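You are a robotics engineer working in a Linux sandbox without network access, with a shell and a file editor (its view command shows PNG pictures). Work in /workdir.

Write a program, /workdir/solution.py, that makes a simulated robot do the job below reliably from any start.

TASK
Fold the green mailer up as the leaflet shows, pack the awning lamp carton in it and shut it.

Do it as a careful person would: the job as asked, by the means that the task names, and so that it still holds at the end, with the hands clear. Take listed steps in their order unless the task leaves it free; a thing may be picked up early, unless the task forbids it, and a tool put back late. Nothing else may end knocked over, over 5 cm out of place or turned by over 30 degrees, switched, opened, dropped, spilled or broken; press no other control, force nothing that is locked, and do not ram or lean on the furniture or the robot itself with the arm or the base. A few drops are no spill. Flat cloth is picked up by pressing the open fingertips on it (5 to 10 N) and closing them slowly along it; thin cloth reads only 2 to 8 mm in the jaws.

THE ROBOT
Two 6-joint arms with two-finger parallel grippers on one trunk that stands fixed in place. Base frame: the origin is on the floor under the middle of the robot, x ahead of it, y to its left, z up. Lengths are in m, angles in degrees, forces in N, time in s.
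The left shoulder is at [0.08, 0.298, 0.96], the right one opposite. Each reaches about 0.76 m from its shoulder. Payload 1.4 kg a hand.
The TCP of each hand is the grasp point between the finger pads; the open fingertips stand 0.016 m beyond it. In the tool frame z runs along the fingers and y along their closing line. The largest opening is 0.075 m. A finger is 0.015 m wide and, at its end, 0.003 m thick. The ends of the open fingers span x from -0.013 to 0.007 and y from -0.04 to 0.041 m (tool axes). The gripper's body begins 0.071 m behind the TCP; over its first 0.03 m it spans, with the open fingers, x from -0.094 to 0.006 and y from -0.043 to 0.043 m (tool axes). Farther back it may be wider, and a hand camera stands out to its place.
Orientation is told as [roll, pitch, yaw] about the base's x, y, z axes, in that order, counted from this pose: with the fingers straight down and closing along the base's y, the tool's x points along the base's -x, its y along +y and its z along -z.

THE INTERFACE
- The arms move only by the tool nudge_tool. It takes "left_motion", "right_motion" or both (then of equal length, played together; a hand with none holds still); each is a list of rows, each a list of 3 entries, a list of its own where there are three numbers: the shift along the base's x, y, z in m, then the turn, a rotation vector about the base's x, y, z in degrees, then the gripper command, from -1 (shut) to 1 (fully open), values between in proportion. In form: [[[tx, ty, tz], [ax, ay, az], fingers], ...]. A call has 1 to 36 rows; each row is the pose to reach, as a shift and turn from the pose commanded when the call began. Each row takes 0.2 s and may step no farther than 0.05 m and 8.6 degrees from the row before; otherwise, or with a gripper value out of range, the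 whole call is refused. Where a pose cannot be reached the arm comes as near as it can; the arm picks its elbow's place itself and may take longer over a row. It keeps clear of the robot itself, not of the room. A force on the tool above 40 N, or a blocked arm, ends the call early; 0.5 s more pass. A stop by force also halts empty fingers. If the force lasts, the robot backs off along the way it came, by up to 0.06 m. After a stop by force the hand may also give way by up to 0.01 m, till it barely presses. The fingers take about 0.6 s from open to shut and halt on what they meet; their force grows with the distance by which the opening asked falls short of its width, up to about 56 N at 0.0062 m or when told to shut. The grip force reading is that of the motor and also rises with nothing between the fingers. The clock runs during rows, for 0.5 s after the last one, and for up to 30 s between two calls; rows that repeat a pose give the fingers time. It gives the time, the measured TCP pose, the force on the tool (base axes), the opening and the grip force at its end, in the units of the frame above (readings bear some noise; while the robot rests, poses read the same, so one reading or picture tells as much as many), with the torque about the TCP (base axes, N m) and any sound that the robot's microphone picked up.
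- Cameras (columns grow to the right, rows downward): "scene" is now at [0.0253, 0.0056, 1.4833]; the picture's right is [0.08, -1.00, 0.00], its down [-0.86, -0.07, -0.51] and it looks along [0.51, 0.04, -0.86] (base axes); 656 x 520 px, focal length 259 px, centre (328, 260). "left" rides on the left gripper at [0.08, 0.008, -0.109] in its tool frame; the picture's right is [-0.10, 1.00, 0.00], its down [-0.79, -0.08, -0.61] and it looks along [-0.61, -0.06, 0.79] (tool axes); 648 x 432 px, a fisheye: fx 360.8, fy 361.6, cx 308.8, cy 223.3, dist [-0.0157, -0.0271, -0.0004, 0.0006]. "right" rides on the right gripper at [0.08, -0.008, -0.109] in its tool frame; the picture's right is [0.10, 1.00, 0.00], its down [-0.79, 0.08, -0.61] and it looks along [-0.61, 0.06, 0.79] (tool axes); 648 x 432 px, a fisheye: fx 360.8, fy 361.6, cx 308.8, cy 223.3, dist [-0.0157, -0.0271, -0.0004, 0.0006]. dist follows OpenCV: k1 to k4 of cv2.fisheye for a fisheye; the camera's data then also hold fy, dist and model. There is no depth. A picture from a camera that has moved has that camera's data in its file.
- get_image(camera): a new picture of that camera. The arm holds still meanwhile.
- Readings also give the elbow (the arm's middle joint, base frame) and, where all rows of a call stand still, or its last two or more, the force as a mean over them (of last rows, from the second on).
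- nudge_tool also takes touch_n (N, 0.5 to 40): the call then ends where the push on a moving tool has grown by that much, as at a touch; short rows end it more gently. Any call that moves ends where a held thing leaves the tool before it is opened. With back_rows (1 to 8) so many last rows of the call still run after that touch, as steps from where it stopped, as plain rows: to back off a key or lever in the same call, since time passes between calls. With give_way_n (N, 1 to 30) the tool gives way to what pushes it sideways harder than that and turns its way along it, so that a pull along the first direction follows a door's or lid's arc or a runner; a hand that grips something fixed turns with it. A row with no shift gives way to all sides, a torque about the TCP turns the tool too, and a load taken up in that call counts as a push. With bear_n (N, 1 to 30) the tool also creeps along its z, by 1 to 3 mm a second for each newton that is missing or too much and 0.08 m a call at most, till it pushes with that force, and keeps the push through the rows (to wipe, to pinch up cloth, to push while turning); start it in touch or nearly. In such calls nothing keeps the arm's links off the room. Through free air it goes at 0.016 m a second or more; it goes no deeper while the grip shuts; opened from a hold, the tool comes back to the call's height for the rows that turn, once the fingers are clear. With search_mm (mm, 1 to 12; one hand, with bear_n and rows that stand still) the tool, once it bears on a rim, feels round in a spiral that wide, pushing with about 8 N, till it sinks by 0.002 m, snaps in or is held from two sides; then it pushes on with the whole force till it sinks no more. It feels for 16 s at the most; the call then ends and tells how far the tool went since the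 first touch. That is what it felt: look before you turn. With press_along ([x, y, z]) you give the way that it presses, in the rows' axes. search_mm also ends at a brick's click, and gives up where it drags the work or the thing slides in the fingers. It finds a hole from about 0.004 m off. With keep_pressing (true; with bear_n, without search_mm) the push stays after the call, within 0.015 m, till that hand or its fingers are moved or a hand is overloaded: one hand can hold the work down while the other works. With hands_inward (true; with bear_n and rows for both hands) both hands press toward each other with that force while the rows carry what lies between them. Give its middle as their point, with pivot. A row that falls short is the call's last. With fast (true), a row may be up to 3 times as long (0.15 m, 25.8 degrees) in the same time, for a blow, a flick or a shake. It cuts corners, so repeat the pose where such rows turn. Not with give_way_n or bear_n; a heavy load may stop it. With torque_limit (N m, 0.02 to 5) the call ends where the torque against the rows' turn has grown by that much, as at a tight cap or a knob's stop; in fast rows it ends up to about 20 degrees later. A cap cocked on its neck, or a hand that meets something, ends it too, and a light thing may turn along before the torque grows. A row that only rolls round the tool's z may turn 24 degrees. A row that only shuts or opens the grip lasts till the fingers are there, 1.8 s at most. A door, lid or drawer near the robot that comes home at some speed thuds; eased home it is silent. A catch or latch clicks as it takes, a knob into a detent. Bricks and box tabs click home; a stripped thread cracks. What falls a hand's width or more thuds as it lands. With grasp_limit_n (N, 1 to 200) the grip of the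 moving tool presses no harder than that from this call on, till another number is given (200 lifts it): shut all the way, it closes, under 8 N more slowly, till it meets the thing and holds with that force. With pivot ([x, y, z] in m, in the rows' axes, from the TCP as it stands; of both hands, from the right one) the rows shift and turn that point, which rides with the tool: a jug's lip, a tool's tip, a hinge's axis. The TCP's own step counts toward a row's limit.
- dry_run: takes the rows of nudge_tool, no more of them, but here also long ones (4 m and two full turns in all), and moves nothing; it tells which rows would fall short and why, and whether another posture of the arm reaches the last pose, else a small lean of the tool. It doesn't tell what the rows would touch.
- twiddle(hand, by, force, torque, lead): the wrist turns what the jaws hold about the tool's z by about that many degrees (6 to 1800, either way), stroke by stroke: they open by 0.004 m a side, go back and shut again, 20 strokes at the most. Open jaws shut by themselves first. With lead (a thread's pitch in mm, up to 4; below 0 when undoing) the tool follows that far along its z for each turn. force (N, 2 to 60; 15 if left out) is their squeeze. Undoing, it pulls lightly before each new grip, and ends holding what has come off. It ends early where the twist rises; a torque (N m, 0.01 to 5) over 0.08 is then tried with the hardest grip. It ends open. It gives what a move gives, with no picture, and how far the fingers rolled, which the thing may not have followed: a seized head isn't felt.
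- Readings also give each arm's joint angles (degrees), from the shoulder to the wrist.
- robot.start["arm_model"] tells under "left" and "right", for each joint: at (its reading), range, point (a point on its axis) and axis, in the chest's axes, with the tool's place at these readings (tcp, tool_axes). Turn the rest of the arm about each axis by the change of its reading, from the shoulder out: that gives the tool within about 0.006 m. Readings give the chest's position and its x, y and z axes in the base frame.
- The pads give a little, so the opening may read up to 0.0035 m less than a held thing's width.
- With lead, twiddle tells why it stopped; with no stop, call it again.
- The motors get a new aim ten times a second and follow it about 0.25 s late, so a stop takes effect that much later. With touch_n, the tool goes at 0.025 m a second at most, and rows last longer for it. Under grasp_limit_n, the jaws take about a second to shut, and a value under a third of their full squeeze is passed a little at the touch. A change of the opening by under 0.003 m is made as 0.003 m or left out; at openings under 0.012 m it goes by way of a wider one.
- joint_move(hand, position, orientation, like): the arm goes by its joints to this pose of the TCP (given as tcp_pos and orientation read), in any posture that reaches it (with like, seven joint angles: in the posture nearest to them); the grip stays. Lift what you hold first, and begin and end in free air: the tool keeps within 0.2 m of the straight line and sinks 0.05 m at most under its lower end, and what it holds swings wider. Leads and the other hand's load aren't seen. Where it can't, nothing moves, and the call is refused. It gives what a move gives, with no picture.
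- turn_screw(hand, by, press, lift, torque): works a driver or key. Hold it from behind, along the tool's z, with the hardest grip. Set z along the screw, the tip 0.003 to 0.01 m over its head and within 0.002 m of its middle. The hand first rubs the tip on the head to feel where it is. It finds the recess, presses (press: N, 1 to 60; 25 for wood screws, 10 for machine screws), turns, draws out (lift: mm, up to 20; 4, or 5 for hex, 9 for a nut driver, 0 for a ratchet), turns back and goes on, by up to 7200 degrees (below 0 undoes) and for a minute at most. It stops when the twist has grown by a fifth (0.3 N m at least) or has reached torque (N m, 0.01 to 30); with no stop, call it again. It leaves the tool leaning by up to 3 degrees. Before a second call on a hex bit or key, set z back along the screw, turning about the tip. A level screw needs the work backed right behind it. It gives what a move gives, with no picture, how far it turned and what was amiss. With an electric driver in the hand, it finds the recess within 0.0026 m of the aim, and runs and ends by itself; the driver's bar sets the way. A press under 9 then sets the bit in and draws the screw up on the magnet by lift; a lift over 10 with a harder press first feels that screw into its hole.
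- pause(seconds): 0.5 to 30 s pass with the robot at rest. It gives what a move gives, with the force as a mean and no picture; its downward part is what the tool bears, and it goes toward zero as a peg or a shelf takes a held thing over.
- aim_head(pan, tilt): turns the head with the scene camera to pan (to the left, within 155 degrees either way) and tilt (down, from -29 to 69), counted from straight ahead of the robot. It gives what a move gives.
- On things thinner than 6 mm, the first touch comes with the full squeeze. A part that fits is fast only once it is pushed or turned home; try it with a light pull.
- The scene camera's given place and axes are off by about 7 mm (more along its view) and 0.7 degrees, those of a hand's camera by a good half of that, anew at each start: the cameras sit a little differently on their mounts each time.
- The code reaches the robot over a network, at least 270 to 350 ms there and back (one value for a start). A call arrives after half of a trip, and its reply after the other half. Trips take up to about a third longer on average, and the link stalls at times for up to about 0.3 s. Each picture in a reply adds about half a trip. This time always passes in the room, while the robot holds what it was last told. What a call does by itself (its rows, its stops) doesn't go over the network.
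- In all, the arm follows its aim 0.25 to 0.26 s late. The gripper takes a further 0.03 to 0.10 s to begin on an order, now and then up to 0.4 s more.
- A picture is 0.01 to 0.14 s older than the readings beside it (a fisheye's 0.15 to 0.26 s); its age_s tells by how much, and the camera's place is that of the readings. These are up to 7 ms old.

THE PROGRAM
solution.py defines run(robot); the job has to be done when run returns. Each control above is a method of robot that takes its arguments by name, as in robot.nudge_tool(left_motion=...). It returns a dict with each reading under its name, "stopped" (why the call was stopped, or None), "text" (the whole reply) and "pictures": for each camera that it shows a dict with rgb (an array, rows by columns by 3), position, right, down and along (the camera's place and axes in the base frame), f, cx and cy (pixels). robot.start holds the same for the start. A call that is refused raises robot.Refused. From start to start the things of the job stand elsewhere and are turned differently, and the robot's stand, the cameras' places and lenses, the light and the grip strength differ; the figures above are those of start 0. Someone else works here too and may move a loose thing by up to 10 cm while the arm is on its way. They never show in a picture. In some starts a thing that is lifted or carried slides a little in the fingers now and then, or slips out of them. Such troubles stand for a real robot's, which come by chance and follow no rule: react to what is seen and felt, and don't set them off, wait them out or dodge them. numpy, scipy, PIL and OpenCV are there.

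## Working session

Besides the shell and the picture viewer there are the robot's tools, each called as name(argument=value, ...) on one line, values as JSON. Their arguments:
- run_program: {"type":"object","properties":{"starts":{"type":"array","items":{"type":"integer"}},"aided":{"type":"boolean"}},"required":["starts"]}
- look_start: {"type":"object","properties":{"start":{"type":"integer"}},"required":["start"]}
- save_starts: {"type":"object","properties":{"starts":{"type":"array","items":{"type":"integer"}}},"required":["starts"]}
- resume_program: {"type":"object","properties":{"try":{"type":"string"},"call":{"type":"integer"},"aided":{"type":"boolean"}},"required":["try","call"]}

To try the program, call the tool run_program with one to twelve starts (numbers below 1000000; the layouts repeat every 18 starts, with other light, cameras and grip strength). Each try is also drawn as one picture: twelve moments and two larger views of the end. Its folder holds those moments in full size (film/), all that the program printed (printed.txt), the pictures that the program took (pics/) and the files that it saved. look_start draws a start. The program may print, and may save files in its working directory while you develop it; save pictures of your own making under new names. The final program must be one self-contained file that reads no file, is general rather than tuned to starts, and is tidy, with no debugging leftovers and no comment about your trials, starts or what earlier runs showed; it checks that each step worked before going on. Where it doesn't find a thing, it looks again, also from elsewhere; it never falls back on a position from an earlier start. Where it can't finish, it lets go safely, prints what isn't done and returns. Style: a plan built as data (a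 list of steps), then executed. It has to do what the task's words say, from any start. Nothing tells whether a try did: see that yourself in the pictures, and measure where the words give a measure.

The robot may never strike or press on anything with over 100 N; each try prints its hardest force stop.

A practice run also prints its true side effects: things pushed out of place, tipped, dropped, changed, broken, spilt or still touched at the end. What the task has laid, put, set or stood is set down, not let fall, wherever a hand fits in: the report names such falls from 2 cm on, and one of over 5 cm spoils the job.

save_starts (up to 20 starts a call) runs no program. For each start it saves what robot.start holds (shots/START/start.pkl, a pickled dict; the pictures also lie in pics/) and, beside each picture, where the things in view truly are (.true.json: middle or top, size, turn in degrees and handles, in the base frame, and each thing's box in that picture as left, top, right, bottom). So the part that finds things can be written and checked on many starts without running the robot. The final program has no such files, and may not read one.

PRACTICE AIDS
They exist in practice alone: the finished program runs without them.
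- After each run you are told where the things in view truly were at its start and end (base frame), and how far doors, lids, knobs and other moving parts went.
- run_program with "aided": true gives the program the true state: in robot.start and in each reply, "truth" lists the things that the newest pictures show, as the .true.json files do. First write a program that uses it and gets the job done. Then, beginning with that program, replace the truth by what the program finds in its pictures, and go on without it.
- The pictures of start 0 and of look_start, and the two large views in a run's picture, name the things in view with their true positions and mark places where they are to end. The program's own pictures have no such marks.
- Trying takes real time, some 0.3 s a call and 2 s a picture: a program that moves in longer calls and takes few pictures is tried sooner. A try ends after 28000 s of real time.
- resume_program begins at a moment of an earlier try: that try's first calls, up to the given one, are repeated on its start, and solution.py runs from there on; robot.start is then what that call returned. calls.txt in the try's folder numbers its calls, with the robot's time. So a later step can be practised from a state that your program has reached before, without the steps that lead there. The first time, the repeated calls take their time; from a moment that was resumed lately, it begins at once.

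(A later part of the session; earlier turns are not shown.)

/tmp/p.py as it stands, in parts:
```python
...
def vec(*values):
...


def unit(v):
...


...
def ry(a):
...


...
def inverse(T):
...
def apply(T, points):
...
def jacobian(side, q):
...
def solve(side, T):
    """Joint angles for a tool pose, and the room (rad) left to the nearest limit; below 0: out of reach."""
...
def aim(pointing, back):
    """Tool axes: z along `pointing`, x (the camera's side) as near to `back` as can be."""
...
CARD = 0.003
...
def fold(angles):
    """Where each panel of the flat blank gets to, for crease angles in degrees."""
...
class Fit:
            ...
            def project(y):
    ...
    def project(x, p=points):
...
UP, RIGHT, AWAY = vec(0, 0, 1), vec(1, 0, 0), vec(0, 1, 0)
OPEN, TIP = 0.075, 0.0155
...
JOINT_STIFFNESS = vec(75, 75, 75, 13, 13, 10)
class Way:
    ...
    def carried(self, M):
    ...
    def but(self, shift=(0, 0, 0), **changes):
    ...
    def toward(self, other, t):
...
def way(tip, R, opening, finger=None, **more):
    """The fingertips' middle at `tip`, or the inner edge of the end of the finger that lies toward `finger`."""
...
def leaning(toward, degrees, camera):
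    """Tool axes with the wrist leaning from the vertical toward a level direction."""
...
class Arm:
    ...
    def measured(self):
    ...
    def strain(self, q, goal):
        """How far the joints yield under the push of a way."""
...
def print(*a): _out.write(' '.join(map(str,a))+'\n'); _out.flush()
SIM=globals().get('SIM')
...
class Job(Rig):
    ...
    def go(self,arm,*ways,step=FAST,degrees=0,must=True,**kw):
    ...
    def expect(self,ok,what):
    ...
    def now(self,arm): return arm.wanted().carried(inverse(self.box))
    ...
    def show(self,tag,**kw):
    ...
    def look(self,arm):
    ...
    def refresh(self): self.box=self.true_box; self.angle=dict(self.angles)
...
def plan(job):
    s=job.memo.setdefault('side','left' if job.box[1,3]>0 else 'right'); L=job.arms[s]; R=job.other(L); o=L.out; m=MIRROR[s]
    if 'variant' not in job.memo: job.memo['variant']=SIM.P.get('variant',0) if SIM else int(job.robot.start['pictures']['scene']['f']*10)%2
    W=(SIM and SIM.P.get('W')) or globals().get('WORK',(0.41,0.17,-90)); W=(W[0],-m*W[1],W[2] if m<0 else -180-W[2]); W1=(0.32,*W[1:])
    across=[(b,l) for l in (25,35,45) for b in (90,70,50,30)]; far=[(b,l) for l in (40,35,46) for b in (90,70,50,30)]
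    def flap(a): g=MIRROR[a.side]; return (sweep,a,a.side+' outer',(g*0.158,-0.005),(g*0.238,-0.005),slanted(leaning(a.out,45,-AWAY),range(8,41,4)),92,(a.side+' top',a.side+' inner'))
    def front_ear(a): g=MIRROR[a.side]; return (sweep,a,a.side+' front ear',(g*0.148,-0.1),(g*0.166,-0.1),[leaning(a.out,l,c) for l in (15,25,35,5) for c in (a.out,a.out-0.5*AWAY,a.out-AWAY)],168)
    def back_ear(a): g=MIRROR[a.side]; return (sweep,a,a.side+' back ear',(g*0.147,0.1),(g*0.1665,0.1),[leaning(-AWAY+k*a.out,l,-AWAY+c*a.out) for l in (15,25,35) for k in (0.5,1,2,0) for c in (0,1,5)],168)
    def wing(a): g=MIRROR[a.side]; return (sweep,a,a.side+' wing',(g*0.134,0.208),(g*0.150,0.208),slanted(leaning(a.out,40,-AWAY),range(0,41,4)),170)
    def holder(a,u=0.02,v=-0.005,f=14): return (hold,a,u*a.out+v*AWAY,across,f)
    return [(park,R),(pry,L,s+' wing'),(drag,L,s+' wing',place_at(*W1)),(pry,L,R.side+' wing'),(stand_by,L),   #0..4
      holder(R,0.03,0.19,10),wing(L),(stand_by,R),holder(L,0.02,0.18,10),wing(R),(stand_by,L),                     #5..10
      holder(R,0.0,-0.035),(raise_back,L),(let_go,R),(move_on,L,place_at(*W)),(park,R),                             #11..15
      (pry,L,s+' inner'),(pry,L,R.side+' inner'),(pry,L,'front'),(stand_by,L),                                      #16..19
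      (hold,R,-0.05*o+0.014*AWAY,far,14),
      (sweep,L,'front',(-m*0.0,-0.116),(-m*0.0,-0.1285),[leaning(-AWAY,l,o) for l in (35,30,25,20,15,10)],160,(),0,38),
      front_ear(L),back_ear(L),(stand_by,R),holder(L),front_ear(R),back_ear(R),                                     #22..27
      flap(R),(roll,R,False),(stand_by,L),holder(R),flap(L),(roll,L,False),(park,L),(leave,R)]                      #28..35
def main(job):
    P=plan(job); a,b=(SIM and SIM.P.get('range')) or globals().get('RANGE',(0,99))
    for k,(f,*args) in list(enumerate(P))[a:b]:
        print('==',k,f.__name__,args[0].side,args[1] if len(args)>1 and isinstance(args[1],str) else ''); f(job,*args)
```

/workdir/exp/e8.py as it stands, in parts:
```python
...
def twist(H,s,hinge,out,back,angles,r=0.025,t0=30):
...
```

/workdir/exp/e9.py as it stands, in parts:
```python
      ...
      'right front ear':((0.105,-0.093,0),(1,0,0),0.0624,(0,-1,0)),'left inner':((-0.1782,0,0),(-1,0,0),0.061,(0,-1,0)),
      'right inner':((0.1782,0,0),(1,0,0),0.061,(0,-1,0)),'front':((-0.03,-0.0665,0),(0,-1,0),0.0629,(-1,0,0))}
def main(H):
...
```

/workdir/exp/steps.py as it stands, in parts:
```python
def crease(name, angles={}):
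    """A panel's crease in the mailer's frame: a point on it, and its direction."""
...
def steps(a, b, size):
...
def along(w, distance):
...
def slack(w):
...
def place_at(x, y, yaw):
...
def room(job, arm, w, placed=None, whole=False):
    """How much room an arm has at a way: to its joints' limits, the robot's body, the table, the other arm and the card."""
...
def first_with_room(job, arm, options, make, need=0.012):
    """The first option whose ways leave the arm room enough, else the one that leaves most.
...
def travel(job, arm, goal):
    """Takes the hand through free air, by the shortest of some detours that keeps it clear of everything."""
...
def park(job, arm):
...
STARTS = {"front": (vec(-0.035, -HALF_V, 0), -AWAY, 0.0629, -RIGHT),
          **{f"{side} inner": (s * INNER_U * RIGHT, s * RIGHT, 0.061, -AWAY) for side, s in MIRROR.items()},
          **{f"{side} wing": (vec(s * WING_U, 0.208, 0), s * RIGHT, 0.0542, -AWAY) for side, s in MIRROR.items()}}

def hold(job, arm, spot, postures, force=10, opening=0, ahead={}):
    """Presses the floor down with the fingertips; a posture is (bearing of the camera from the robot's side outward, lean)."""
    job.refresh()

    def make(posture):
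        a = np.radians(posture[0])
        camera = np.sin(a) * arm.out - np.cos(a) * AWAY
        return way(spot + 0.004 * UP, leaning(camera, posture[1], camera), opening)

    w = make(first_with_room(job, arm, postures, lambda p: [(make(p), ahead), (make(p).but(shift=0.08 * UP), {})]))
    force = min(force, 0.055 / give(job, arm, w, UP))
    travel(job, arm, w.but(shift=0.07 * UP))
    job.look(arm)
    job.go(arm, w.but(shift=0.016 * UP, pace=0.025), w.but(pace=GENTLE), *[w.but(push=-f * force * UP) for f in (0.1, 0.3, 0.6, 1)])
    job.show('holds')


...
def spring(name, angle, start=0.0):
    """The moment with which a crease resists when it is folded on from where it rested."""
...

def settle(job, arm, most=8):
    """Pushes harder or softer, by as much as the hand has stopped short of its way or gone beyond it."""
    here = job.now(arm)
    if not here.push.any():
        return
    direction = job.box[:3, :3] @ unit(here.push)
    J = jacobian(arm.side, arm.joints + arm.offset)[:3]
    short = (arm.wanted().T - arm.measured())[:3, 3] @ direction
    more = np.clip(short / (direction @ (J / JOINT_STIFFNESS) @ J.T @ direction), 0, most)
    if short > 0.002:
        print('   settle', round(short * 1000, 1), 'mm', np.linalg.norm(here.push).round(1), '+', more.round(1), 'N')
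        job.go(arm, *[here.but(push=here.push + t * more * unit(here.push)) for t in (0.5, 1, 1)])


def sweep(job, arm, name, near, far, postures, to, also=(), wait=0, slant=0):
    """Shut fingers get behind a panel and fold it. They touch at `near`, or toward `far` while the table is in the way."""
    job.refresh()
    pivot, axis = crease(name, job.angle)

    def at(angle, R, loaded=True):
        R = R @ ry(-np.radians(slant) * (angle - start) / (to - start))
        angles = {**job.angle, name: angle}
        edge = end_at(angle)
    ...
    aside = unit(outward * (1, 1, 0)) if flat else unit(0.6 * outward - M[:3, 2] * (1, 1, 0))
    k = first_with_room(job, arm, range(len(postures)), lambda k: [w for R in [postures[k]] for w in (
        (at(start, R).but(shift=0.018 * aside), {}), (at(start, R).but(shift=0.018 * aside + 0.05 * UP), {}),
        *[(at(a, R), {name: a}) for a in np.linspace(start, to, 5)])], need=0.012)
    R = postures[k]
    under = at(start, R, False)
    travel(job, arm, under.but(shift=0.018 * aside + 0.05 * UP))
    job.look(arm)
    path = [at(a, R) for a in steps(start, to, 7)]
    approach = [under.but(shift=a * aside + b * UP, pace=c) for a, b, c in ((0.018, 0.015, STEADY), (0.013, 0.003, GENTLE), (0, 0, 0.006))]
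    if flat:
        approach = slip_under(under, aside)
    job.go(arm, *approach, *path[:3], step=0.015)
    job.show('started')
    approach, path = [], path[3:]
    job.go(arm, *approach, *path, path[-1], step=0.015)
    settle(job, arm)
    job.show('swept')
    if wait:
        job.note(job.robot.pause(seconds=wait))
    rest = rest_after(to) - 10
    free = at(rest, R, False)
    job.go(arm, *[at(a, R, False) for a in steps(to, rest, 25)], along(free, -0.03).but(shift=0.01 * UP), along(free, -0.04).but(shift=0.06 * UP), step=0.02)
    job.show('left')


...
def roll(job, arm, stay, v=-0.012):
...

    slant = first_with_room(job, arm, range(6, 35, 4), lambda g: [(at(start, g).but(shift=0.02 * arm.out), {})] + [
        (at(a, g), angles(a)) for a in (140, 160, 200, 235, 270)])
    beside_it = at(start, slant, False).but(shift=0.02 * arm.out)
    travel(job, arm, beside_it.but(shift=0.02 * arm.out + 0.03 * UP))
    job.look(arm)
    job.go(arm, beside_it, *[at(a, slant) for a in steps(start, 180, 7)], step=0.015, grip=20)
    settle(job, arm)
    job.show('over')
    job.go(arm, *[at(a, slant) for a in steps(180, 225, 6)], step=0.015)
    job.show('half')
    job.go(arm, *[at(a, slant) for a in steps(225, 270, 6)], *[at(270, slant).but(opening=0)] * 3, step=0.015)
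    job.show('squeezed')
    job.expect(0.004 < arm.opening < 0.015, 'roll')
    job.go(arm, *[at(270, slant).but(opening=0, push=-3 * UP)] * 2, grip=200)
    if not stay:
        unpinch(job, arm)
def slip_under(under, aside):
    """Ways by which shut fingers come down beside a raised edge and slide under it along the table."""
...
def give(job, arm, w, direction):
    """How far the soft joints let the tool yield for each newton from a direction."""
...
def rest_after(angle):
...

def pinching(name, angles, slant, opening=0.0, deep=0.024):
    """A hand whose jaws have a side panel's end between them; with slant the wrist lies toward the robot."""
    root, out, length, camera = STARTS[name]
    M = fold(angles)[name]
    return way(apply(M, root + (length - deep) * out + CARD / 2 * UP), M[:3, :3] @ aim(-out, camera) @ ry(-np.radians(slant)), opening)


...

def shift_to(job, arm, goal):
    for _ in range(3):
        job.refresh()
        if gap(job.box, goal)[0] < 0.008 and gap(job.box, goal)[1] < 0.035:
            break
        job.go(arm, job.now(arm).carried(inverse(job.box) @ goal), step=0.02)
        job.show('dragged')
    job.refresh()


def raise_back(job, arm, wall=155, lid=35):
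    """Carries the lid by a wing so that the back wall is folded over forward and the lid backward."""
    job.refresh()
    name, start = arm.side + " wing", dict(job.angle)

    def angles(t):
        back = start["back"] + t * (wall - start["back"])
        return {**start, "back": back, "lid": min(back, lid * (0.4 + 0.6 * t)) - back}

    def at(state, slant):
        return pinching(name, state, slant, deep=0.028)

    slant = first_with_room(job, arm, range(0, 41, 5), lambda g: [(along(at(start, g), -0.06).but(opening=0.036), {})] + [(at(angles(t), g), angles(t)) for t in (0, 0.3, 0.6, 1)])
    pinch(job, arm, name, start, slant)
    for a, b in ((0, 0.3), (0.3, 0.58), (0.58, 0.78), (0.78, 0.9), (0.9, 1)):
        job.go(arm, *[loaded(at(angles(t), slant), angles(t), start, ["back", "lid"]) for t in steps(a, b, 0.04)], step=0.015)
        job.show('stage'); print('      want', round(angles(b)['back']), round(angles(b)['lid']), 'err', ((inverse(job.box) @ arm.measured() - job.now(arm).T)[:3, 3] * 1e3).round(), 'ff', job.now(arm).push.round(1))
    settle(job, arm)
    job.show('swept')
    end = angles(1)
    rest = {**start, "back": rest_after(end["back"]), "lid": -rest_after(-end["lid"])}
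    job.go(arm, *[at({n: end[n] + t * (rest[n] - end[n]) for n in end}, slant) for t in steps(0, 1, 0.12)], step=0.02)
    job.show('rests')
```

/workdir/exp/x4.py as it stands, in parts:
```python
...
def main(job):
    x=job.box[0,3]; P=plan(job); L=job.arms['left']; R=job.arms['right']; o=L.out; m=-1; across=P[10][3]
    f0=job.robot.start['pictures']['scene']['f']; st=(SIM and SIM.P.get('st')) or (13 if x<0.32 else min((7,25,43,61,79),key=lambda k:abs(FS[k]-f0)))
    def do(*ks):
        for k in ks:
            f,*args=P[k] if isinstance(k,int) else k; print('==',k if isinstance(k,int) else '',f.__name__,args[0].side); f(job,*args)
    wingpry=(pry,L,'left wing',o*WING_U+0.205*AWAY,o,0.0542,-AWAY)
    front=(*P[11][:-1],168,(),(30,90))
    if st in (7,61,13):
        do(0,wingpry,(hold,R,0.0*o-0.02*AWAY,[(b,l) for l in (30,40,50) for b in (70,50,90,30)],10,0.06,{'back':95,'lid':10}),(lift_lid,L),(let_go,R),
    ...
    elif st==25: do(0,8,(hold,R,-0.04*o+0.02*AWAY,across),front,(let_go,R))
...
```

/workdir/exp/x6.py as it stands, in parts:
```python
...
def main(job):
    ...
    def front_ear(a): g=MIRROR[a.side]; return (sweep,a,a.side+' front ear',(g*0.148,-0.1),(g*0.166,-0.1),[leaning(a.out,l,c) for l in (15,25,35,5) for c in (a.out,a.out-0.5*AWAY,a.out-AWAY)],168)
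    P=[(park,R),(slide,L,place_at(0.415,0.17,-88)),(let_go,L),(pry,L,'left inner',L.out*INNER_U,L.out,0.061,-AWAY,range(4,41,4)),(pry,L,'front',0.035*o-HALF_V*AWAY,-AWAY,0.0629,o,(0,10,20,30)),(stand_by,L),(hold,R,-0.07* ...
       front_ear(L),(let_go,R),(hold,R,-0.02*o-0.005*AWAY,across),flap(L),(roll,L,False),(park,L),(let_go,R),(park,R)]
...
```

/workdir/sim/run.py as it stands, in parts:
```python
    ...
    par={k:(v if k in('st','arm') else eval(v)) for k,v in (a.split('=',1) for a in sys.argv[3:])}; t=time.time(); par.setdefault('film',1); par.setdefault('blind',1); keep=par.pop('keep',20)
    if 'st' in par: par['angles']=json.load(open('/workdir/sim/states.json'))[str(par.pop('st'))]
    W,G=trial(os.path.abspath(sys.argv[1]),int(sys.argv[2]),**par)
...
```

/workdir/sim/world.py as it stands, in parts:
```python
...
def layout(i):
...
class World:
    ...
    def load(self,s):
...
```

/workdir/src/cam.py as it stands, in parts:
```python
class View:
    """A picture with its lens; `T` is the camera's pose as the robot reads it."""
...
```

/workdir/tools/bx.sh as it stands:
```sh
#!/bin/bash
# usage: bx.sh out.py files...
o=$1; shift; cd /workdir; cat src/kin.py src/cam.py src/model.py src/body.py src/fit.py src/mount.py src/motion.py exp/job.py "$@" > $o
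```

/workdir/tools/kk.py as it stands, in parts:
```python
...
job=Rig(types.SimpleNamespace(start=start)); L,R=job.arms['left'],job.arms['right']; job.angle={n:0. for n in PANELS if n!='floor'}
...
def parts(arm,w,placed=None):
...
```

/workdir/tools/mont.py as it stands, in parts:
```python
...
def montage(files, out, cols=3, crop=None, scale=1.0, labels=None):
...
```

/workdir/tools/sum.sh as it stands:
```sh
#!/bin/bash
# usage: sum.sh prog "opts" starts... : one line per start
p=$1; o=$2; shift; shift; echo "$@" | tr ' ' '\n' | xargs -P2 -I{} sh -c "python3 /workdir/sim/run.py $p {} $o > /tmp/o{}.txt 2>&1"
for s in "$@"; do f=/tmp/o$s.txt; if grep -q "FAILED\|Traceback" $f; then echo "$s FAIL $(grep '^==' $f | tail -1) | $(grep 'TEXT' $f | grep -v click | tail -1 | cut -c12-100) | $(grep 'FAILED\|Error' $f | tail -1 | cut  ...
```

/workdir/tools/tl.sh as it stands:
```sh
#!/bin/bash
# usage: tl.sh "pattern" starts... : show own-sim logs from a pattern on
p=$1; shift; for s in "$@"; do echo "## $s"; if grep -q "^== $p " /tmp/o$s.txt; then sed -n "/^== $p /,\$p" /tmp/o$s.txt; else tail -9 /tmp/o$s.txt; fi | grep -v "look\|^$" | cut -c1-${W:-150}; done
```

```bash
cd /workdir
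python3 - <<'E'
import json
s=json.load(open('/workdir/sim/states.json')); s['w']={'left wing':92,'right wing':92,'left inner':18,'right inner':16}
json.dump(s,open('/workdir/sim/states.json','w'))
p='/workdir/exp/steps.py'; t=open(p).read()
i=t.index('def raise_back(')
t=t[:i]+'''def raise_back(job, arm, wall=162, lid=42):
    """Carries the lid by a wing so that the back wall is folded over forward and the lid backward."""
    job.refresh()
    name, start = arm.side + " wing", dict(job.angle)

    def angles(t):
        back = start["back"] + t * (wall - start["back"])
        return {**start, "back": back, "lid": min(0.6 * back, lid) - back}

    def at(state, slant):
        return pinching(name, state, slant, deep=0.04, aside=-0.04)

    slant = first_with_room(job, arm, [0, -5, 5, -10, 10, -15, 15, 20, 25], lambda g: [(along(at(start, g), -0.06).but(opening=0.036), {})] + [(at(angles(t), g), angles(t)) for t in (0, 0.3, 0.6, 1)])
    pinch(job, arm, at(start, slant))
    for a, b in ((0, 0.3), (0.3, 0.58), (0.58, 0.78), (0.78, 0.9), (0.9, 1)):
        job.go(arm, *[loaded(at(angles(t), slant), angles(t), start, ["back", "lid"]) for t in steps(a, b, 0.04)], step=0.015)
        job.show('stage'); print('      want', round(angles(b)['back']), round(angles(b)['lid']), 'err', ((inverse(job.box) @ arm.measured() - job.now(arm).T)[:3, 3] * 1e3).round(), 'ff', job.now(arm).push.round(1), job.now(arm).twist.round(2))
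    settle(job, arm)
    job.show('swept')
    end = angles(1)
    rest = {**start, "back": rest_after(end["back"]), "lid": -rest_after(-end["lid"])}
    job.go(arm, *[at({n: end[n] + t * (rest[n] - end[n]) for n in end}, slant) for t in steps(0, 1, 0.12)], step=0.02)
    job.show('rests')
'''
a=t.index('def pinching('); b=t.index('def shift_to(')
t=t[:a]+'''def pinching(name, angles, slant, opening=0.0, deep=0.024, aside=0.0):
    """A hand whose jaws have a side panel's end between them; with slant the wrist lies toward the robot."""
    root, out, length, camera = STARTS[name]
    M = fold(angles)[name]
    return way(apply(M, root + (length - deep) * out + aside * AWAY + CARD / 2 * UP), M[:3, :3] @ aim(-out, camera) @ ry(-np.radians(slant)), opening)


def loaded(w, angles, start, names):
    """A pinching hand's way with the least push and twist that hold creases at their angles."""
    tip, arm_of_twist = apply(w.T, vec(0, 0, TIP)), 0.05
    rows = [np.r_[np.cross(axis, tip - pivot), arm_of_twist * axis] for pivot, axis in (crease(n, angles) for n in names)]
    effort = np.linalg.lstsq(rows, [spring(n, angles[n], start[n]) for n in names], rcond=None)[0]
    return w.but(push=effort[:3], twist=arm_of_twist * effort[3:])


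def pinch(job, arm, around, low=False):
    """Takes a panel between the jaws; one that lies low is scooped up."""
    around = around.but(opening=0.056 if low else 0.036)
    aside = unit(-around.T[:3, 2] * (1, 1, 0)) if low else -around.T[:3, 2]
    travel(job, arm, around.but(shift=0.03 * aside + 0.04 * UP if low else 0.07 * aside))
    job.look(arm)
    if low:
        lowest = around.T[2, 3] + TIP * around.T[2, 2] - 0.03 * abs(around.T[2, 1]) - 0.007 * abs(around.T[2, 0])
        around = around.but(shift=(0.002 - lowest) * UP)
        job.go(arm, *slip_under(around, aside))
    else:
        job.go(arm, along(around, -0.04), around, step=0.02)
    job.go(arm, *[around.but(opening=0)] * 3, grip=200)
    job.show('pinched')
    job.expect(0.0005 < arm.opening < 0.006, 'pinch')
    job.refresh()


def drag(job, arm, name, goal):
    """Takes a started panel and draws the flat blank to a place by it."""
    job.refresh()
    moved = inverse(job.box) @ goal
    angle, slant = first_with_room(job, arm, [(a, g) for g in range(0, 41, 5) for a in (45, 52, 60)], lambda o: [
        (pinching(name, {**job.angle, name: o[0]}, o[1], 0.056).but(shift=h * UP).carried(M), {}) for h in (0, 0.04) for M in (np.eye(4), moved)])
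    pinch(job, arm, pinching(name, {**job.angle, name: angle}, slant), True)
    shift_to(job, arm, goal)
    here, out = slack(job.now(arm)).but(opening=0.05), STARTS[name][1]
    job.go(arm, here, here.but(shift=0.025 * out + 0.015 * UP), here.but(shift=0.03 * out + 0.04 * UP))
    job.show('let go')


'''+t[b:]
open(p,'w').write(t)
p='/workdir/exp/m5.py'; t=open(p).read()
a=t.index("    return [(park,R)"); b=t.index("      (hold,R,-0.05*o")
t=t[:a]+'''    return [(park,R),(pry,L,s+' inner'),(drag,L,s+' inner',place_at(*W1)),(pry,L,s+' wing'),(pry,L,R.side+' wing'),(stand_by,L),   #0..5
      holder(R,0.03,0.19,10),wing(L),(stand_by,R),holder(L,0.02,0.18,10),wing(R),(stand_by,L),                     #6..11
      holder(R,0.0,-0.035),(raise_back,L),(let_go,R),(move_on,L,place_at(*W)),(park,R),                             #12..16
      (pry,L,R.side+' inner'),(pry,L,'front'),(stand_by,L),                                      #17..19
'''+t[b:]
open(p,'w').write(t)
E
tools/bx.sh /tmp/p.py exp/steps.py exp/m5.py; tools/sum.sh /tmp/p.py "film=0 st=w place=[0.32,0.17,-90] range=[12,17]" 7 13; tools/tl.sh 13 7 13
```

```text
7 FAIL == 13 raise_back left  | left hand out of reach, approached as far as the arm can: rows 6 (left: the arm would mee | [12] FAILED stopped 25s @306,177,-87 l[-96,81,100]w2 r[-3,-25,8]w0 back=95 lid=-51
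13 FAIL == 12 hold right  | ight hand out of reach, approached as far as the arm can: rows 16 (the arm would meet the | [2] FAILED stopped 5s @320,170,-90 r[81,-66,131]w0 LI=18 LW=92 RI=16 RW=92
## 7
== 13 raise_back left 
   option 0 of 9 0.009
[9] pinched 18s @320,173,-91 l[-96,168,15]w1 r[-1,-35,8]w0 
[10] stage 20s @314,175,-89 tilt(1, 1) l[-96,139,78]w2 r[-2,-27,8]w0 back=43 lid=-17
      want 49 -19 err [-4. -4. -3.] ff [-0.  -2.3  2.1] [-0.2 -0.   0. ]
[11] stage 23s @308,176,-88 l[-96,94,99]w2 r[-2,-25,8]w0 back=84 lid=-44
      want 94 -52 err [-6. -5. -3.] ff [ 0.  -4.7 -2.4] [-0.24 -0.    0.  ]
   TEXT 12 left hand out of reach, approached as far as the arm can: rows 6 (left: the arm would meet the robot's body)
[12] FAILED stopped 25s @306,177,-87 l[-96,81,100]w2 r[-3,-25,8]w0 back=95 lid=-51
sim 25 real 4 {'k': 1.11, 'mu_f': 0.61, 'mu_c': 0.48, 'sett': 0.58}
## 13
== 12 hold right 
   option 10 of 12 -0.001
   travel spare -0.009 [np.float64(0.038), np.float64(0.001)]
   TEXT 2 right hand out of reach, approached as far as the arm can: rows 16 (the arm would meet the other arm)
[2] FAILED stopped 5s @320,170,-90 r[81,-66,131]w0 LI=18 LW=92 RI=16 RW=92
sim 6 real 2 {'k': 1.23, 'mu_f': 0.6, 'mu_c': 0.48, 'sett': 0.59}
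```

```bash
cd /workdir && cat > /tmp/l.py <<'E'
import sys; sys.path[:0]=['/workdir/sim']
from world import *
for i in range(18):
    L=layout(i); m=L['green mailer']
    s=f"{i} m({m['centre'][0]:.3f},{m['centre'][1]:.3f},{m['yaw']:.0f})"
    for n,t in L.items():
        if 'mailer' not in n and 'table' not in n: s+=f" | {n[:12]} ({t['centre'][0]:.2f},{t['centre'][1]:.2f},{t.get('yaw',0):.0f})"+(str(np.round(t['size'],2).tolist()) if i==0 else '')
    print(s)
E
python3 /tmp/l.py
```

```text
0 m(0.394,0.272,-82) | awning lamp  (0.58,-0.27,-59)[0.13, 0.05, 0.03] | drill bit (0.52,-0.16,-7)[0.1, 0.01, 0.01]
1 m(0.399,-0.088,-133) | awning lamp  (0.49,-0.60,157) | drill bit (0.32,-0.41,-52)
2 m(0.342,0.139,-78) | awning lamp  (0.61,-0.01,179)
3 m(0.388,0.231,-101) | awning lamp  (0.63,-0.03,-13) | drill bit (0.52,-0.16,-7)
4 m(0.422,0.079,-110) | awning lamp  (0.74,-0.24,-81)
5 m(0.271,0.166,-77) | awning lamp  (0.52,-0.09,15)
6 m(0.261,0.070,-108) | awning lamp  (0.54,-0.08,-94) | drill bit (0.41,-0.21,-7)
7 m(0.347,0.200,-88) | awning lamp  (0.77,-0.13,-43)
8 m(0.274,0.272,-112) | awning lamp  (0.67,-0.17,47) | drill bit (0.41,-0.06,-7)
9 m(0.292,0.256,-86) | awning lamp  (0.65,-0.24,-47)
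10 m(0.277,0.268,-63) | awning lamp  (0.52,0.04,37)
11 m(0.288,0.057,-103) | awning lamp  (0.48,-0.12,-83)
12 m(0.322,0.230,-70) | awning lamp  (0.54,0.04,-152)
13 m(0.307,0.184,-85) | awning lamp  (0.70,-0.13,59)
14 m(0.248,0.164,-89) | awning lamp  (0.60,-0.14,173)
15 m(0.406,0.090,-52) | awning lamp  (0.73,-0.15,116)
16 m(0.320,0.164,-64) | awning lamp  (0.63,-0.25,-169)
17 m(0.394,0.292,-61) | awning lamp  (0.65,-0.02,143)
```

View /workdir/shots/14/pics/000_scene.png

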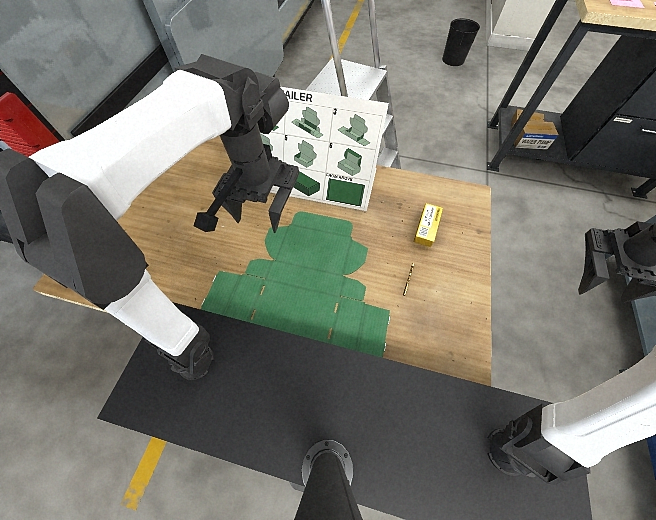

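```bash
cd /workdir && cat src/cam.py && cat > /tmp/l.py <<'E'
import sys; sys.path[:0]=['/workdir/sim','/workdir/tools']
from world import *
from mont import montage
ims=[]
for i in range(18):
    st=pickle.load(open(f'/workdir/shots/{i}/start.pkl','rb')); V=View(st['pictures']['scene'])
    X,Y=np.meshgrid(np.arange(0.95,0.1,-0.004),np.arange(0.55,-0.45,-0.004),indexing='ij')
    uv=V.project(np.dstack([X,Y,X*0+0.74]).reshape(-1,3)).reshape(*X.shape,2).astype(np.float32)
    im=cv2.remap(st['pictures']['scene']['rgb'],uv[...,0],uv[...,1],cv2.INTER_LINEAR)
    for x in (0.6,0.65,0.7,0.75): r=int((0.95-x)/0.004); im[r,::6]=(255,0,0)
    for y in (0.3,0,-0.3): c=int((0.55-y)/0.004); im[::6,c]=(0,0,255)
    ims.append(im)
montage(ims,'/workdir/out/tops.png',cols=6,labels=[str(i) for i in range(18)])
E
python3 /tmp/l.py
```

```text
class View:
    """A picture with its lens; `T` is the camera's pose as the robot reads it."""

    def __init__(self, picture):
        self.rgb = np.asarray(picture["rgb"])
        axes = np.column_stack([picture["right"], picture["down"], picture["along"]])
        self.T = pose(Rotation.from_matrix(axes).as_matrix(), picture["position"])
        self.focal = vec(picture["f"], picture.get("fy", picture["f"]))
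        self.centre = vec(picture["cx"], picture["cy"])
        self.dist = np.asarray(picture["dist"]) if picture.get("model") == "fisheye" else None

    def bend(self, angle):
        a2 = angle * angle
        return angle * (1 + a2 * (self.dist[0] + a2 * (self.dist[1] + a2 * (self.dist[2] + a2 * self.dist[3]))))

    def pixels(self, points):
        """Pixels of points that are given in the camera's own frame."""
        if self.dist is None:
            return points[..., :2] / np.maximum(points[..., 2:], 1e-3) * self.focal + self.centre
        r = np.maximum(np.linalg.norm(points[..., :2], axis=-1, keepdims=True), 1e-9)
        angle = np.minimum(np.arctan2(r, points[..., 2:]), 1.45)
        return points[..., :2] / r * self.bend(angle) * self.focal + self.centre

    def rays(self, pixels):
        """Directions, in the camera's own frame, in which pixels look."""
        xy = (np.asarray(pixels, float) - self.centre) / self.focal
        if self.dist is None:
            d = np.concatenate([xy, np.ones_like(xy[..., :1])], -1)
            return d / np.linalg.norm(d, axis=-1, keepdims=True)
        r = np.maximum(np.linalg.norm(xy, axis=-1, keepdims=True), 1e-9)
        grid = np.linspace(0, 1.45, 300)
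        angle = np.interp(r, self.bend(grid), grid)
        return np.concatenate([xy / r * np.sin(angle), np.cos(angle)], -1)Traceback (most recent call last):
  File "/tmp/l.py", line 8, in <module>
    uv=V.project(np.dstack([X,Y,X*0+0.74]).reshape(-1,3)).reshape(*X.shape,2).astype(np.float32)
       ^^^^^^^^^
AttributeError: 'View' object has no attribute 'project'
```

View /workdir/out/tops.png

```text
The path /workdir/out/tops.png does not exist. Please provide a valid path.
```

```bash
cd /workdir && sed -i 's/V.project(np.dstack(\[X,Y,X\*0+0.74\]).reshape(-1,3))/V.pixels(apply(inverse(V.T),np.dstack([X,Y,X*0+0.74]).reshape(-1,3)))/' /tmp/l.py && python3 /tmp/l.py
```

```text
(no output)
```

View /workdir/out/tops.png

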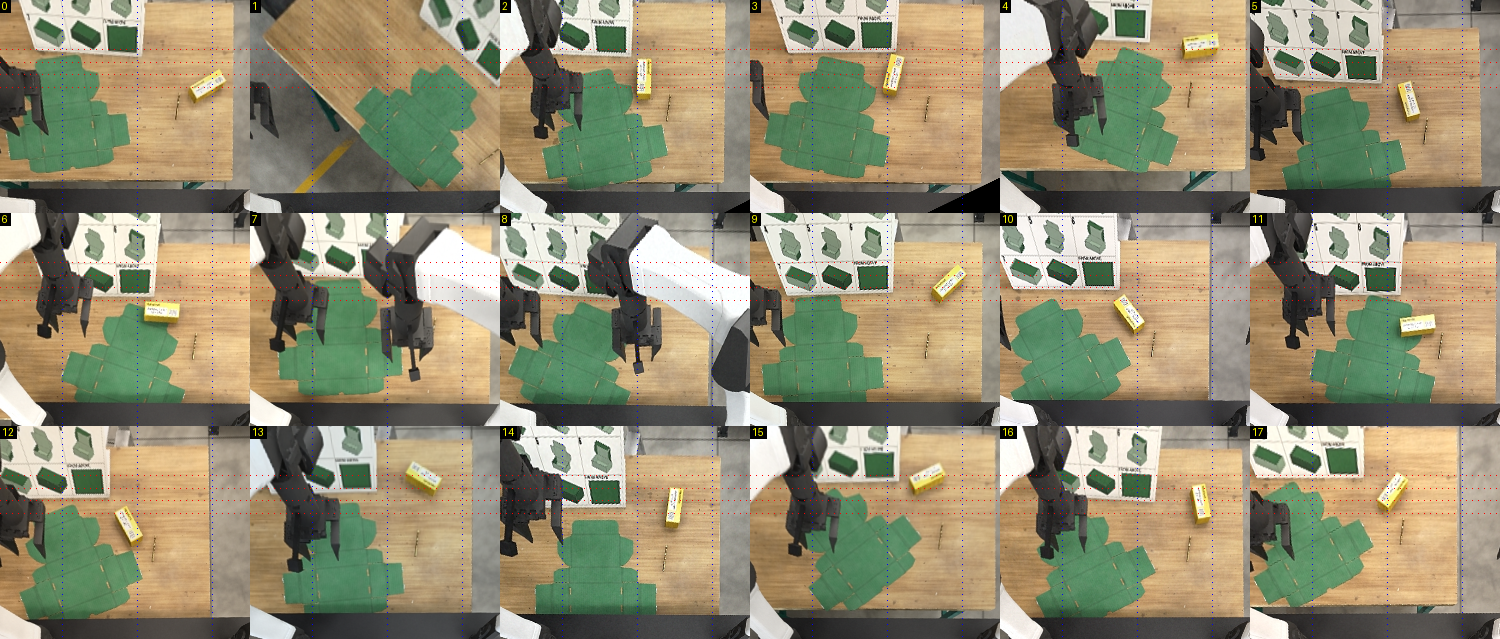

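```bash
cd /workdir
python3 - <<'E'
p='/workdir/exp/steps.py'; t=open(p).read()
t=t.replace('def hold(job, arm, spot, postures, force=10, opening=0, ahead={}):','def hold(job, arm, spot, postures, force=10, against=(0, 0, 0), opening=0, ahead={}):')
t=t.replace("*[w.but(push=-f * force * UP) for f in (0.1, 0.3, 0.6, 1)])","*[w.but(push=-f * force * UP) for f in (0.1, 0.3, 0.6, 1)],\n           w.but(push=force * (0.22 * vec(*against) - UP)))")
t=t.replace('wall=162, lid=42','wall=162, lid=36').replace('[0, -5, 5, -10, 10, -15, 15, 20, 25]','[0, -5, -10, -15, -20, -25, -30, 5, 10, 15]')
open(p,'w').write(t)
p='/workdir/exp/m5.py'; t=open(p).read()
t=t.replace("def holder(a,u=0.02,v=-0.005,f=14): return (hold,a,u*a.out+v*AWAY,across,f)","def holder(a,u=0.02,v=-0.005,f=14,against=(0,0,0)): return (hold,a,u*a.out+v*AWAY,across,f,against)")
t=t.replace("holder(R,0.0,-0.035)","holder(R,-0.02,-0.025,14,AWAY)")
t=t.replace("    for k,(f,*args)","    if SIM and a>0: park(job,job.arms['left']); park(job,job.arms['right'])\n    for k,(f,*args)")
t=t.replace("W1=(0.32,*W[1:])","W1=((SIM and SIM.P.get('x1')) or globals().get('X1',0.295),*W[1:])")
open(p,'w').write(t)
E
tools/bx.sh /tmp/p.py exp/steps.py exp/m5.py; tools/sum.sh /tmp/p.py "film=0 st=w place=[0.295,0.17,-90] range=[12,17]" 7 13; tools/tl.sh 12 7 13
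```

```text
7 FAIL == 13 raise_back left  | left hand out of reach, approached as far as the arm can: rows 4 (the arm would meet the  | [13] FAILED stopped 28s @298,173,-90 l[-96,110,95]w2 r[-21,-24,6]w0 back=71 lid=-36
13 FAIL == 13 raise_back left  | left hand out of reach, approached as far as the arm can: rows 6 (the arm would meet the  | [12] FAILED stopped 24s @295,170,-90 l[-96,154,57]w2 r[-19,-25,6]w0 back=30 lid=-12
## 7
== 12 hold right 
[6] holds 16s @295,170,-90 r[-21,-26,6]w0 LI=18 LW=92 RI=16 RW=92
== 13 raise_back left 
   option 1 of 10 -0.005
[11] pinched 23s @297,171,-91 l[-96,168,16]w2 r[-21,-24,6]w0 
[12] stage 26s @298,172,-90 l[-96,134,80]w2 r[-21,-24,6]w0 back=50 lid=-21
      want 49 -19 err [-2. -1. -1.] ff [-0.  -2.3  2.1] [-0.2 -0.   0. ]
   TEXT 13 left hand out of reach, approached as far as the arm can: rows 4 (the arm would meet the other arm)
[13] FAILED stopped 28s @298,173,-90 l[-96,110,95]w2 r[-21,-24,6]w0 back=71 lid=-36
sim 28 real 4 {'k': 1.11, 'mu_f': 0.61, 'mu_c': 0.48, 'sett': 0.58}
## 13
== 12 hold right 
[6] holds 14s @295,170,-90 r[-19,-25,6]w0 LI=18 LW=92 RI=16 RW=92
== 13 raise_back left 
   option 2 of 10 -0.011
[11] pinched 22s @295,170,-90 l[-96,168,15]w2 r[-19,-25,6]w0 
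   TEXT 12 left hand out of reach, approached as far as the arm can: rows 6 (the arm would meet the other arm)
[12] FAILED stopped 24s @295,170,-90 l[-96,154,57]w2 r[-19,-25,6]w0 back=30 lid=-12
sim 24 real 3 {'k': 1.23, 'mu_f': 0.6, 'mu_c': 0.48, 'sett': 0.59}
```

```bash
cd /workdir && cat > /tmp/k3.py <<'E'
exec(open('/workdir/tools/kk.py').read())
st={**job.angle,'left wing':92,'right wing':92,'left inner':18}
def ang(t,lid): b=162*t; return {**st,'back':b,'lid':min(0.6*b,lid)-b}
park0={a:a.aim.copy() for a in (L,R)}
for x in (0.295,0.35):
  job.box=place_at(x,0.17,-90); out=[]
  for u in (-0.02,0.0,0.03):
   for b in (90,70,50):
    for l in (25,35,45):
      a=np.radians(b); c=np.sin(a)*R.out-np.cos(a)*AWAY; w=way(vec(u,-0.025,0.004),leaning(c,l,c),0); g=give(job,R,w,UP); w=w.but(push=-min(14,0.055/g)*UP)
      L.aim=park0[L]; r0=room(job,R,w,fold(ang(1,36))); q=solve('right',job.box@w.T)[0]; R.aim=q+R.strain(q,w.carried(job.box)); R.opening=0
      best=max((min(room(job,L,pinching('left wing',ang(t,lid),s,deep=0.04,aside=-0.04),fold(ang(t,lid))) for t in (0,0.3,0.45,0.6,0.8,1)),s,lid) for s in (0,-10,-20,-30) for lid in (25,40))
      out.append((round(float(min(r0,best[0])),3),u,b,l,round(float(r0),3),round(g*1e3,1),best[1:]))
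  print(x); [print('  ',o) for o in sorted(out,reverse=True)[:7]]
R.aim=park0[R]; job.box=place_at(0.295,0.17,-90)
for t in (0,0.3,0.6,1): print(parts(L,pinching('left wing',ang(t,36),-15,deep=0.04,aside=-0.04),fold(ang(t,36))))
E
python3 /tmp/k3.py
```

```text
0.295
   (0.009, 0.03, 90, 25, 0.016, np.float64(5.4), (0, 25))
   (0.009, 0.03, 70, 25, 0.013, np.float64(5.5), (0, 25))
   (0.009, 0.0, 90, 45, 0.013, np.float64(7.3), (0, 25))
   (0.009, 0.0, 90, 35, 0.028, np.float64(6.6), (0, 25))
   (0.009, 0.0, 70, 45, 0.013, np.float64(7.7), (0, 25))
   (0.009, 0.0, 70, 35, 0.026, np.float64(6.8), (0, 25))
   (0.009, -0.02, 90, 45, 0.013, np.float64(7.6), (0, 25))
0.35
   (0.009, 0.03, 90, 25, 0.016, np.float64(5.7), (0, 40))
   (0.009, 0.03, 70, 25, 0.013, np.float64(5.9), (0, 40))
   (0.009, 0.03, 50, 45, 0.013, np.float64(7.6), (0, 40))
   (0.009, 0.03, 50, 35, 0.026, np.float64(6.8), (0, 40))
   (0.009, 0.03, 50, 25, 0.023, np.float64(5.9), (0, 40))
   (0.009, 0.0, 90, 45, 0.013, np.float64(7.5), (0, 40))
   (0.009, 0.0, 90, 35, 0.028, np.float64(6.8), (0, 40))
(array([ -5.,  70., -43., -12.,  -1.,  -5.]), array([0.027, 0.235, 0.05 , 0.681, 0.005]))
(array([ -6.,  25.,  17., -56.,  -3.,  -7.]), array([0.142, 0.145, 0.132, 0.636, 0.005]))
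(array([ -8.,   7.,  37., -65.,  -5.,  -8.]), array([0.124, 0.088, 0.152, 0.635, 0.005]))
(array([ -9.,   3.,  54., -78.,  -5.,  -9.]), array([0.081, 0.022, 0.109, 0.632, 0.005]))
```

```bash
cd /workdir && python3 - <<'E'
p='/workdir/exp/steps.py'; t=open(p).read()
t=t.replace("for t in (0, 0.3, 0.6, 1)])\n    pinch(job, arm, at(start, slant))","for t in (0.3, 0.45, 0.6, 0.8, 1)], 0.008)\n    pinch(job, arm, at(start, slant))").replace('wall=162, lid=36','wall=162, lid=30')
open(p,'w').write(t)
p='/workdir/exp/m5.py'; t=open(p).read()
t=t.replace("holder(R,-0.02,-0.025,14,AWAY)","(hold,R,-0.025*o-0.025*AWAY,[(90,30),(70,30),(90,40)],14,AWAY)")
open(p,'w').write(t)
E
tools/bx.sh /tmp/p.py exp/steps.py exp/m5.py; tools/sum.sh /tmp/p.py "film=0 st=w place=[0.295,0.17,-90] range=[12,17]" 7 13; tools/tl.sh 13 7 13
```

```text
7 FAIL == 13 raise_back left  | stopped in row 3 (left): 19 N, lag 0.081 L wing|L1:48 L wing|L4:45 floor|table:14 L wing| | [15] FAILED stopped 32s @282,175,-86 l[-95,100,99]w2 r[22,-15,7]w0 back=80 lid=-44
13 FAIL == 13 raise_back left  | stopped in row 1 (left): 13 N, lag 0.081 L wing|L1:47 L wing|L4:45 floor|table:11 L wing| | [15] FAILED stopped 30s @282,175,-86 tilt(1, 2) l[-94,106,100]w2 r[24,-20,8]w0 back=75 lid=-39 LO=-3
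## 7
== 13 raise_back left 
   option 1 of 10 0.007
[11] pinched 24s @297,171,-91 l[-96,168,15]w2 r[24,-23,6]w0 
[12] stage 26s @297,172,-90 l[-96,135,80]w2 r[24,-22,6]w0 back=49 lid=-20
      want 49 -19 err [-1. -2. -1.] ff [-0.  -2.3  2.1] [-0.2  0.   0. ]
[13] stage 29s @292,174,-88 l[-96,95,95]w2 r[24,-21,6]w0 back=88 lid=-58
      want 94 -64 err [-5. -3. -2.] ff [ 0.  -5.  -2.8] [-0.22  0.    0.  ]
[14] stage 31s @291,174,-88 l[-96,79,96]w2 r[23,-21,6]w0 back=101 lid=-68
      want 126 -96 err [-6. 11. 11.] ff [ 0.  -3.9 -5.8] [-0.15  0.    0.  ]
   TEXT 15 stopped in row 3 (left): 19 N, lag 0.081 L wing|L1:48 L wing|L4:45 floor|table:14 L wing|L5:10 L wing|L2:9 W[13.5  0.8 21.1  0.2  3.7  0.4]
[15] FAILED stopped 32s @282,175,-86 l[-95,100,99]w2 r[22,-15,7]w0 back=80 lid=-44
sim 32 real 5 {'k': 1.11, 'mu_f': 0.61, 'mu_c': 0.48, 'sett': 0.58}
## 13
== 13 raise_back left 
   option 1 of 10 0.007
[11] pinched 22s @296,171,-90 l[-96,168,15]w2 r[26,-25,6]w0 
[12] stage 24s @295,172,-90 l[-96,136,78]w2 r[25,-24,6]w0 back=47 lid=-18
      want 49 -19 err [-2.  1.  0.] ff [-0.  -2.3  2.1] [-0.2 -0.   0. ]
[13] stage 26s @290,174,-88 l[-96,99,95]w2 r[25,-24,6]w0 back=84 lid=-54
      want 94 -64 err [-7.  2.  1.] ff [ 0.  -5.  -2.8] [-0.22  0.    0.  ]
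[14] stage 29s @289,174,-88 l[-96,88,97]w2 r[25,-24,6]w0 back=93 lid=-58
      want 126 -96 err [-7. 20. 15.] ff [-0.  -3.9 -5.8] [-0.15  0.    0.  ]
   TEXT 15 stopped in row 1 (left): 13 N, lag 0.081 L wing|L1:47 L wing|L4:45 floor|table:11 L wing|L5:9 L wing|L2:9 W[14.7  0.4 13.3  0.4  2.7  0.5]
[15] FAILED stopped 30s @282,175,-86 tilt(1, 2) l[-94,106,100]w2 r[24,-20,8]w0 back=75 lid=-39 LO=-3
sim 30 real 4 {'k': 1.23, 'mu_f': 0.6, 'mu_c': 0.48, 'sett': 0.59}
```

```bash
cd /workdir && python3 - <<'E'
p='/workdir/exp/steps.py'; t=open(p).read()
a=t.index('def settle('); b=t.index('def sweep(')
t=t[:a]+'''def fold_along(job, arm, at, stages, fine):
    """Follows a course of loaded ways in stages. Where the hand trails, the card is stiffer than thought, and it pushes harder."""
    gain = 1.0

    def scaled(x):
        w = at(x)
        return w.but(push=gain * w.push, twist=gain * w.twist)

    for a, b in zip(stages, stages[1:]):
        job.go(arm, *map(scaled, steps(a, b, fine)), step=0.015)
        for _ in range(3):
            goal = at(b)
            direction = unit(goal.push)
            short = (goal.T - inverse(job.box) @ arm.measured())[:3, 3] @ direction
            J = direction @ job.box[:3, :3].T @ jacobian(arm.side, arm.joints + arm.offset)[:3]
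            missing = short / (J / JOINT_STIFFNESS @ J)
            gain = np.clip(gain + np.clip(0.8 * missing / max(2, np.linalg.norm(goal.push)), -0.1, 0.25), 0.7, 2)
            job.show('stage'); print('      to', round(b), 'short', round(short * 1e3, 1), 'gain', round(gain, 2), 'ff', job.now(arm).push.round(1))
            if short < 0.004:
                break
            job.go(arm, job.now(arm).toward(scaled(b), 0.5), scaled(b))


'''+t[b:]
t=t.replace('''    path = [at(a, R) for a in steps(start, to, 7)]
''','')
t=t.replace('''    job.go(arm, *approach, *path[:3], step=0.015)
    job.show('started')
    approach, path = [], path[3:]
    job.go(arm, *approach, *path, path[-1], step=0.015)
    settle(job, arm)
''','''    job.go(arm, *approach, *[at(a, R) for a in steps(start, start + 20, 7)], step=0.015)
    job.show('started')
    fold_along(job, arm, lambda a: at(a, R), [start + 20, *np.arange(to, start + 40, -35)[::-1]], 7)
''')
t=t.replace('''    settle(job, arm)
    job.show('over')''','''    job.show('over')''')
a=t.index('def raise_back(')
t=t[:a]+'''def raise_back(job, arm, wall=162, lid=30):
    """Carries the lid by a wing so that the back wall is folded over forward and the lid backward."""
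    job.refresh()
    name, start = arm.side + " wing", dict(job.angle)

    def angles(back):
        return {**start, "back": back, "lid": min(0.6 * back, lid) - back}

    def at(state, slant):
        return pinching(name, state, slant, deep=0.04, aside=-0.04)

    slant = first_with_room(job, arm, [0, -5, -10, -15, -20, -25, -30, 5, 10, 15], lambda g: [(along(at(start, g), -0.06).but(opening=0.036), {})] + [
        (at(angles(a), g), angles(a)) for a in (50, 75, 100, 130, wall)], 0.008)
    pinch(job, arm, at(start, slant))
    fold_along(job, arm, lambda a: loaded(at(angles(a), slant), angles(a), start, ["back", "lid"]), [start["back"], 50, 75, 95, 112, 128, 145, wall], 6)
    job.show('swept')
    end = angles(wall)
    rest = {**start, "back": rest_after(end["back"]), "lid": -rest_after(-end["lid"])}
    job.go(arm, *[at({n: end[n] + t * (rest[n] - end[n]) for n in end}, slant) for t in steps(0, 1, 0.12)], step=0.02)
    job.show('rests')
'''
open(p,'w').write(t)
E
tools/bx.sh /tmp/p.py exp/steps.py exp/m5.py; tools/sum.sh /tmp/p.py "film=0 st=w place=[0.295,0.17,-90] range=[12,17]" 7 13; tools/tl.sh 13 7 13
```

```text
7 FAIL == 13 raise_back left  | stopped in row 3 (left): 13 N, lag 0.078 L wing|L1:47 L wing|L4:46 floor|table:11 L wing| | [19] FAILED stopped 37s @277,174,-85 tilt(1, 2) l[-94,106,99]w2 r[21,-12,8]w0 back=76 lid=-41
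13 FAIL == 13 raise_back left  | stopped in row 1 (left): 13 N, lag 0.079 L wing|L4:38 L wing|L1:37 L wing|L2:23 L wing|L5 | [17] FAILED stopped 32s @282,176,-85 tilt(1, 2) l[-94,107,98]w2 r[24,-21,8]w0 back=76 lid=-42 LO=-3
## 7
== 13 raise_back left 
   option 1 of 10 0.007
[11] pinched 24s @297,171,-91 l[-96,168,15]w2 r[24,-23,6]w0 
[12] stage 27s @297,172,-90 l[-96,133,81]w2 r[24,-22,6]w0 back=50 lid=-21
      to 50 short -0.7 gain 0.91 ff [-0.  -2.4  2. ]
[13] stage 28s @293,174,-89 l[-96,113,92]w2 r[23,-22,6]w0 back=72 lid=-42
      to 75 short -3.7 gain 0.82 ff [-0.  -4.2 -0.4]
[14] stage 30s @291,174,-88 l[-96,98,95]w2 r[23,-21,6]w0 back=86 lid=-56
      to 95 short -2.0 gain 0.78 ff [ 0.  -4.1 -2.4]
[15] stage 32s @290,174,-88 l[-96,92,96]w2 r[23,-21,6]w0 back=90
      to 112 short 8.3 gain 0.92 ff [-0.  -3.6 -3.6]
[16] stage 33s @289,174,-87 l[-96,92,97]w2 r[23,-21,6]w0 
      to 112 short 7.8 gain 1.05 ff [-0.  -4.2 -4.3]
[17] stage 34s @289,174,-87 l[-96,92,96]w2 r[23,-20,6]w0 
      to 112 short 7.2 gain 1.17 ff [-0.  -4.8 -4.9]
   TEXT 19 stopped in row 3 (left): 13 N, lag 0.078 L wing|L1:47 L wing|L4:46 floor|table:11 L wing|L5:9 L wing|L2:9 W[16.8  0.1 14.2  0.3  3.4  0.6]
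[19] FAILED stopped 37s @277,174,-85 tilt(1, 2) l[-94,106,99]w2 r[21,-12,8]w0 back=76 lid=-41
sim 37 real 6 {'k': 1.11, 'mu_f': 0.61, 'mu_c': 0.48, 'sett': 0.58}
## 13
== 13 raise_back left 
   option 1 of 10 0.007
[11] pinched 22s @296,171,-90 l[-96,168,15]w2 r[26,-25,6]w0 
[12] stage 24s @295,172,-90 l[-96,135,79]w2 r[25,-24,6]w0 back=48 lid=-19
      to 50 short 0.6 gain 1.08 ff [-0.  -2.4  2. ]
[13] stage 26s @292,173,-89 l[-96,114,91]w2 r[25,-24,6]w0 back=70 lid=-41
      to 75 short -0.9 gain 1.06 ff [-0.  -4.9 -0.5]
[14] stage 28s @290,174,-88 l[-96,97,95]w2 r[25,-24,6]w0 back=87 lid=-58
      to 95 short 0.4 gain 1.06 ff [ 0.  -5.3 -3.1]
[15] stage 30s @288,174,-88 l[-96,89,96]w2 r[25,-23,6]w0 back=93 lid=-62
      to 112 short 9.8 gain 1.23 ff [-0.  -4.9 -5. ]
[16] stage 31s @288,175,-87 l[-96,90,96]w2 r[25,-23,6]w0 
      to 112 short 9.3 gain 1.39 ff [-0.  -5.6 -5.7]
   TEXT 17 stopped in row 1 (left): 13 N, lag 0.079 L wing|L4:38 L wing|L1:37 L wing|L2:23 L wing|L5:14 floor|table:10 W[12.4  0.7  9.6  0.3  1.5  0.5
[17] FAILED stopped 32s @282,176,-85 tilt(1, 2) l[-94,107,98]w2 r[24,-21,8]w0 back=76 lid=-42 LO=-3
sim 32 real 5 {'k': 1.23, 'mu_f': 0.6, 'mu_c': 0.48, 'sett': 0.59}
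```

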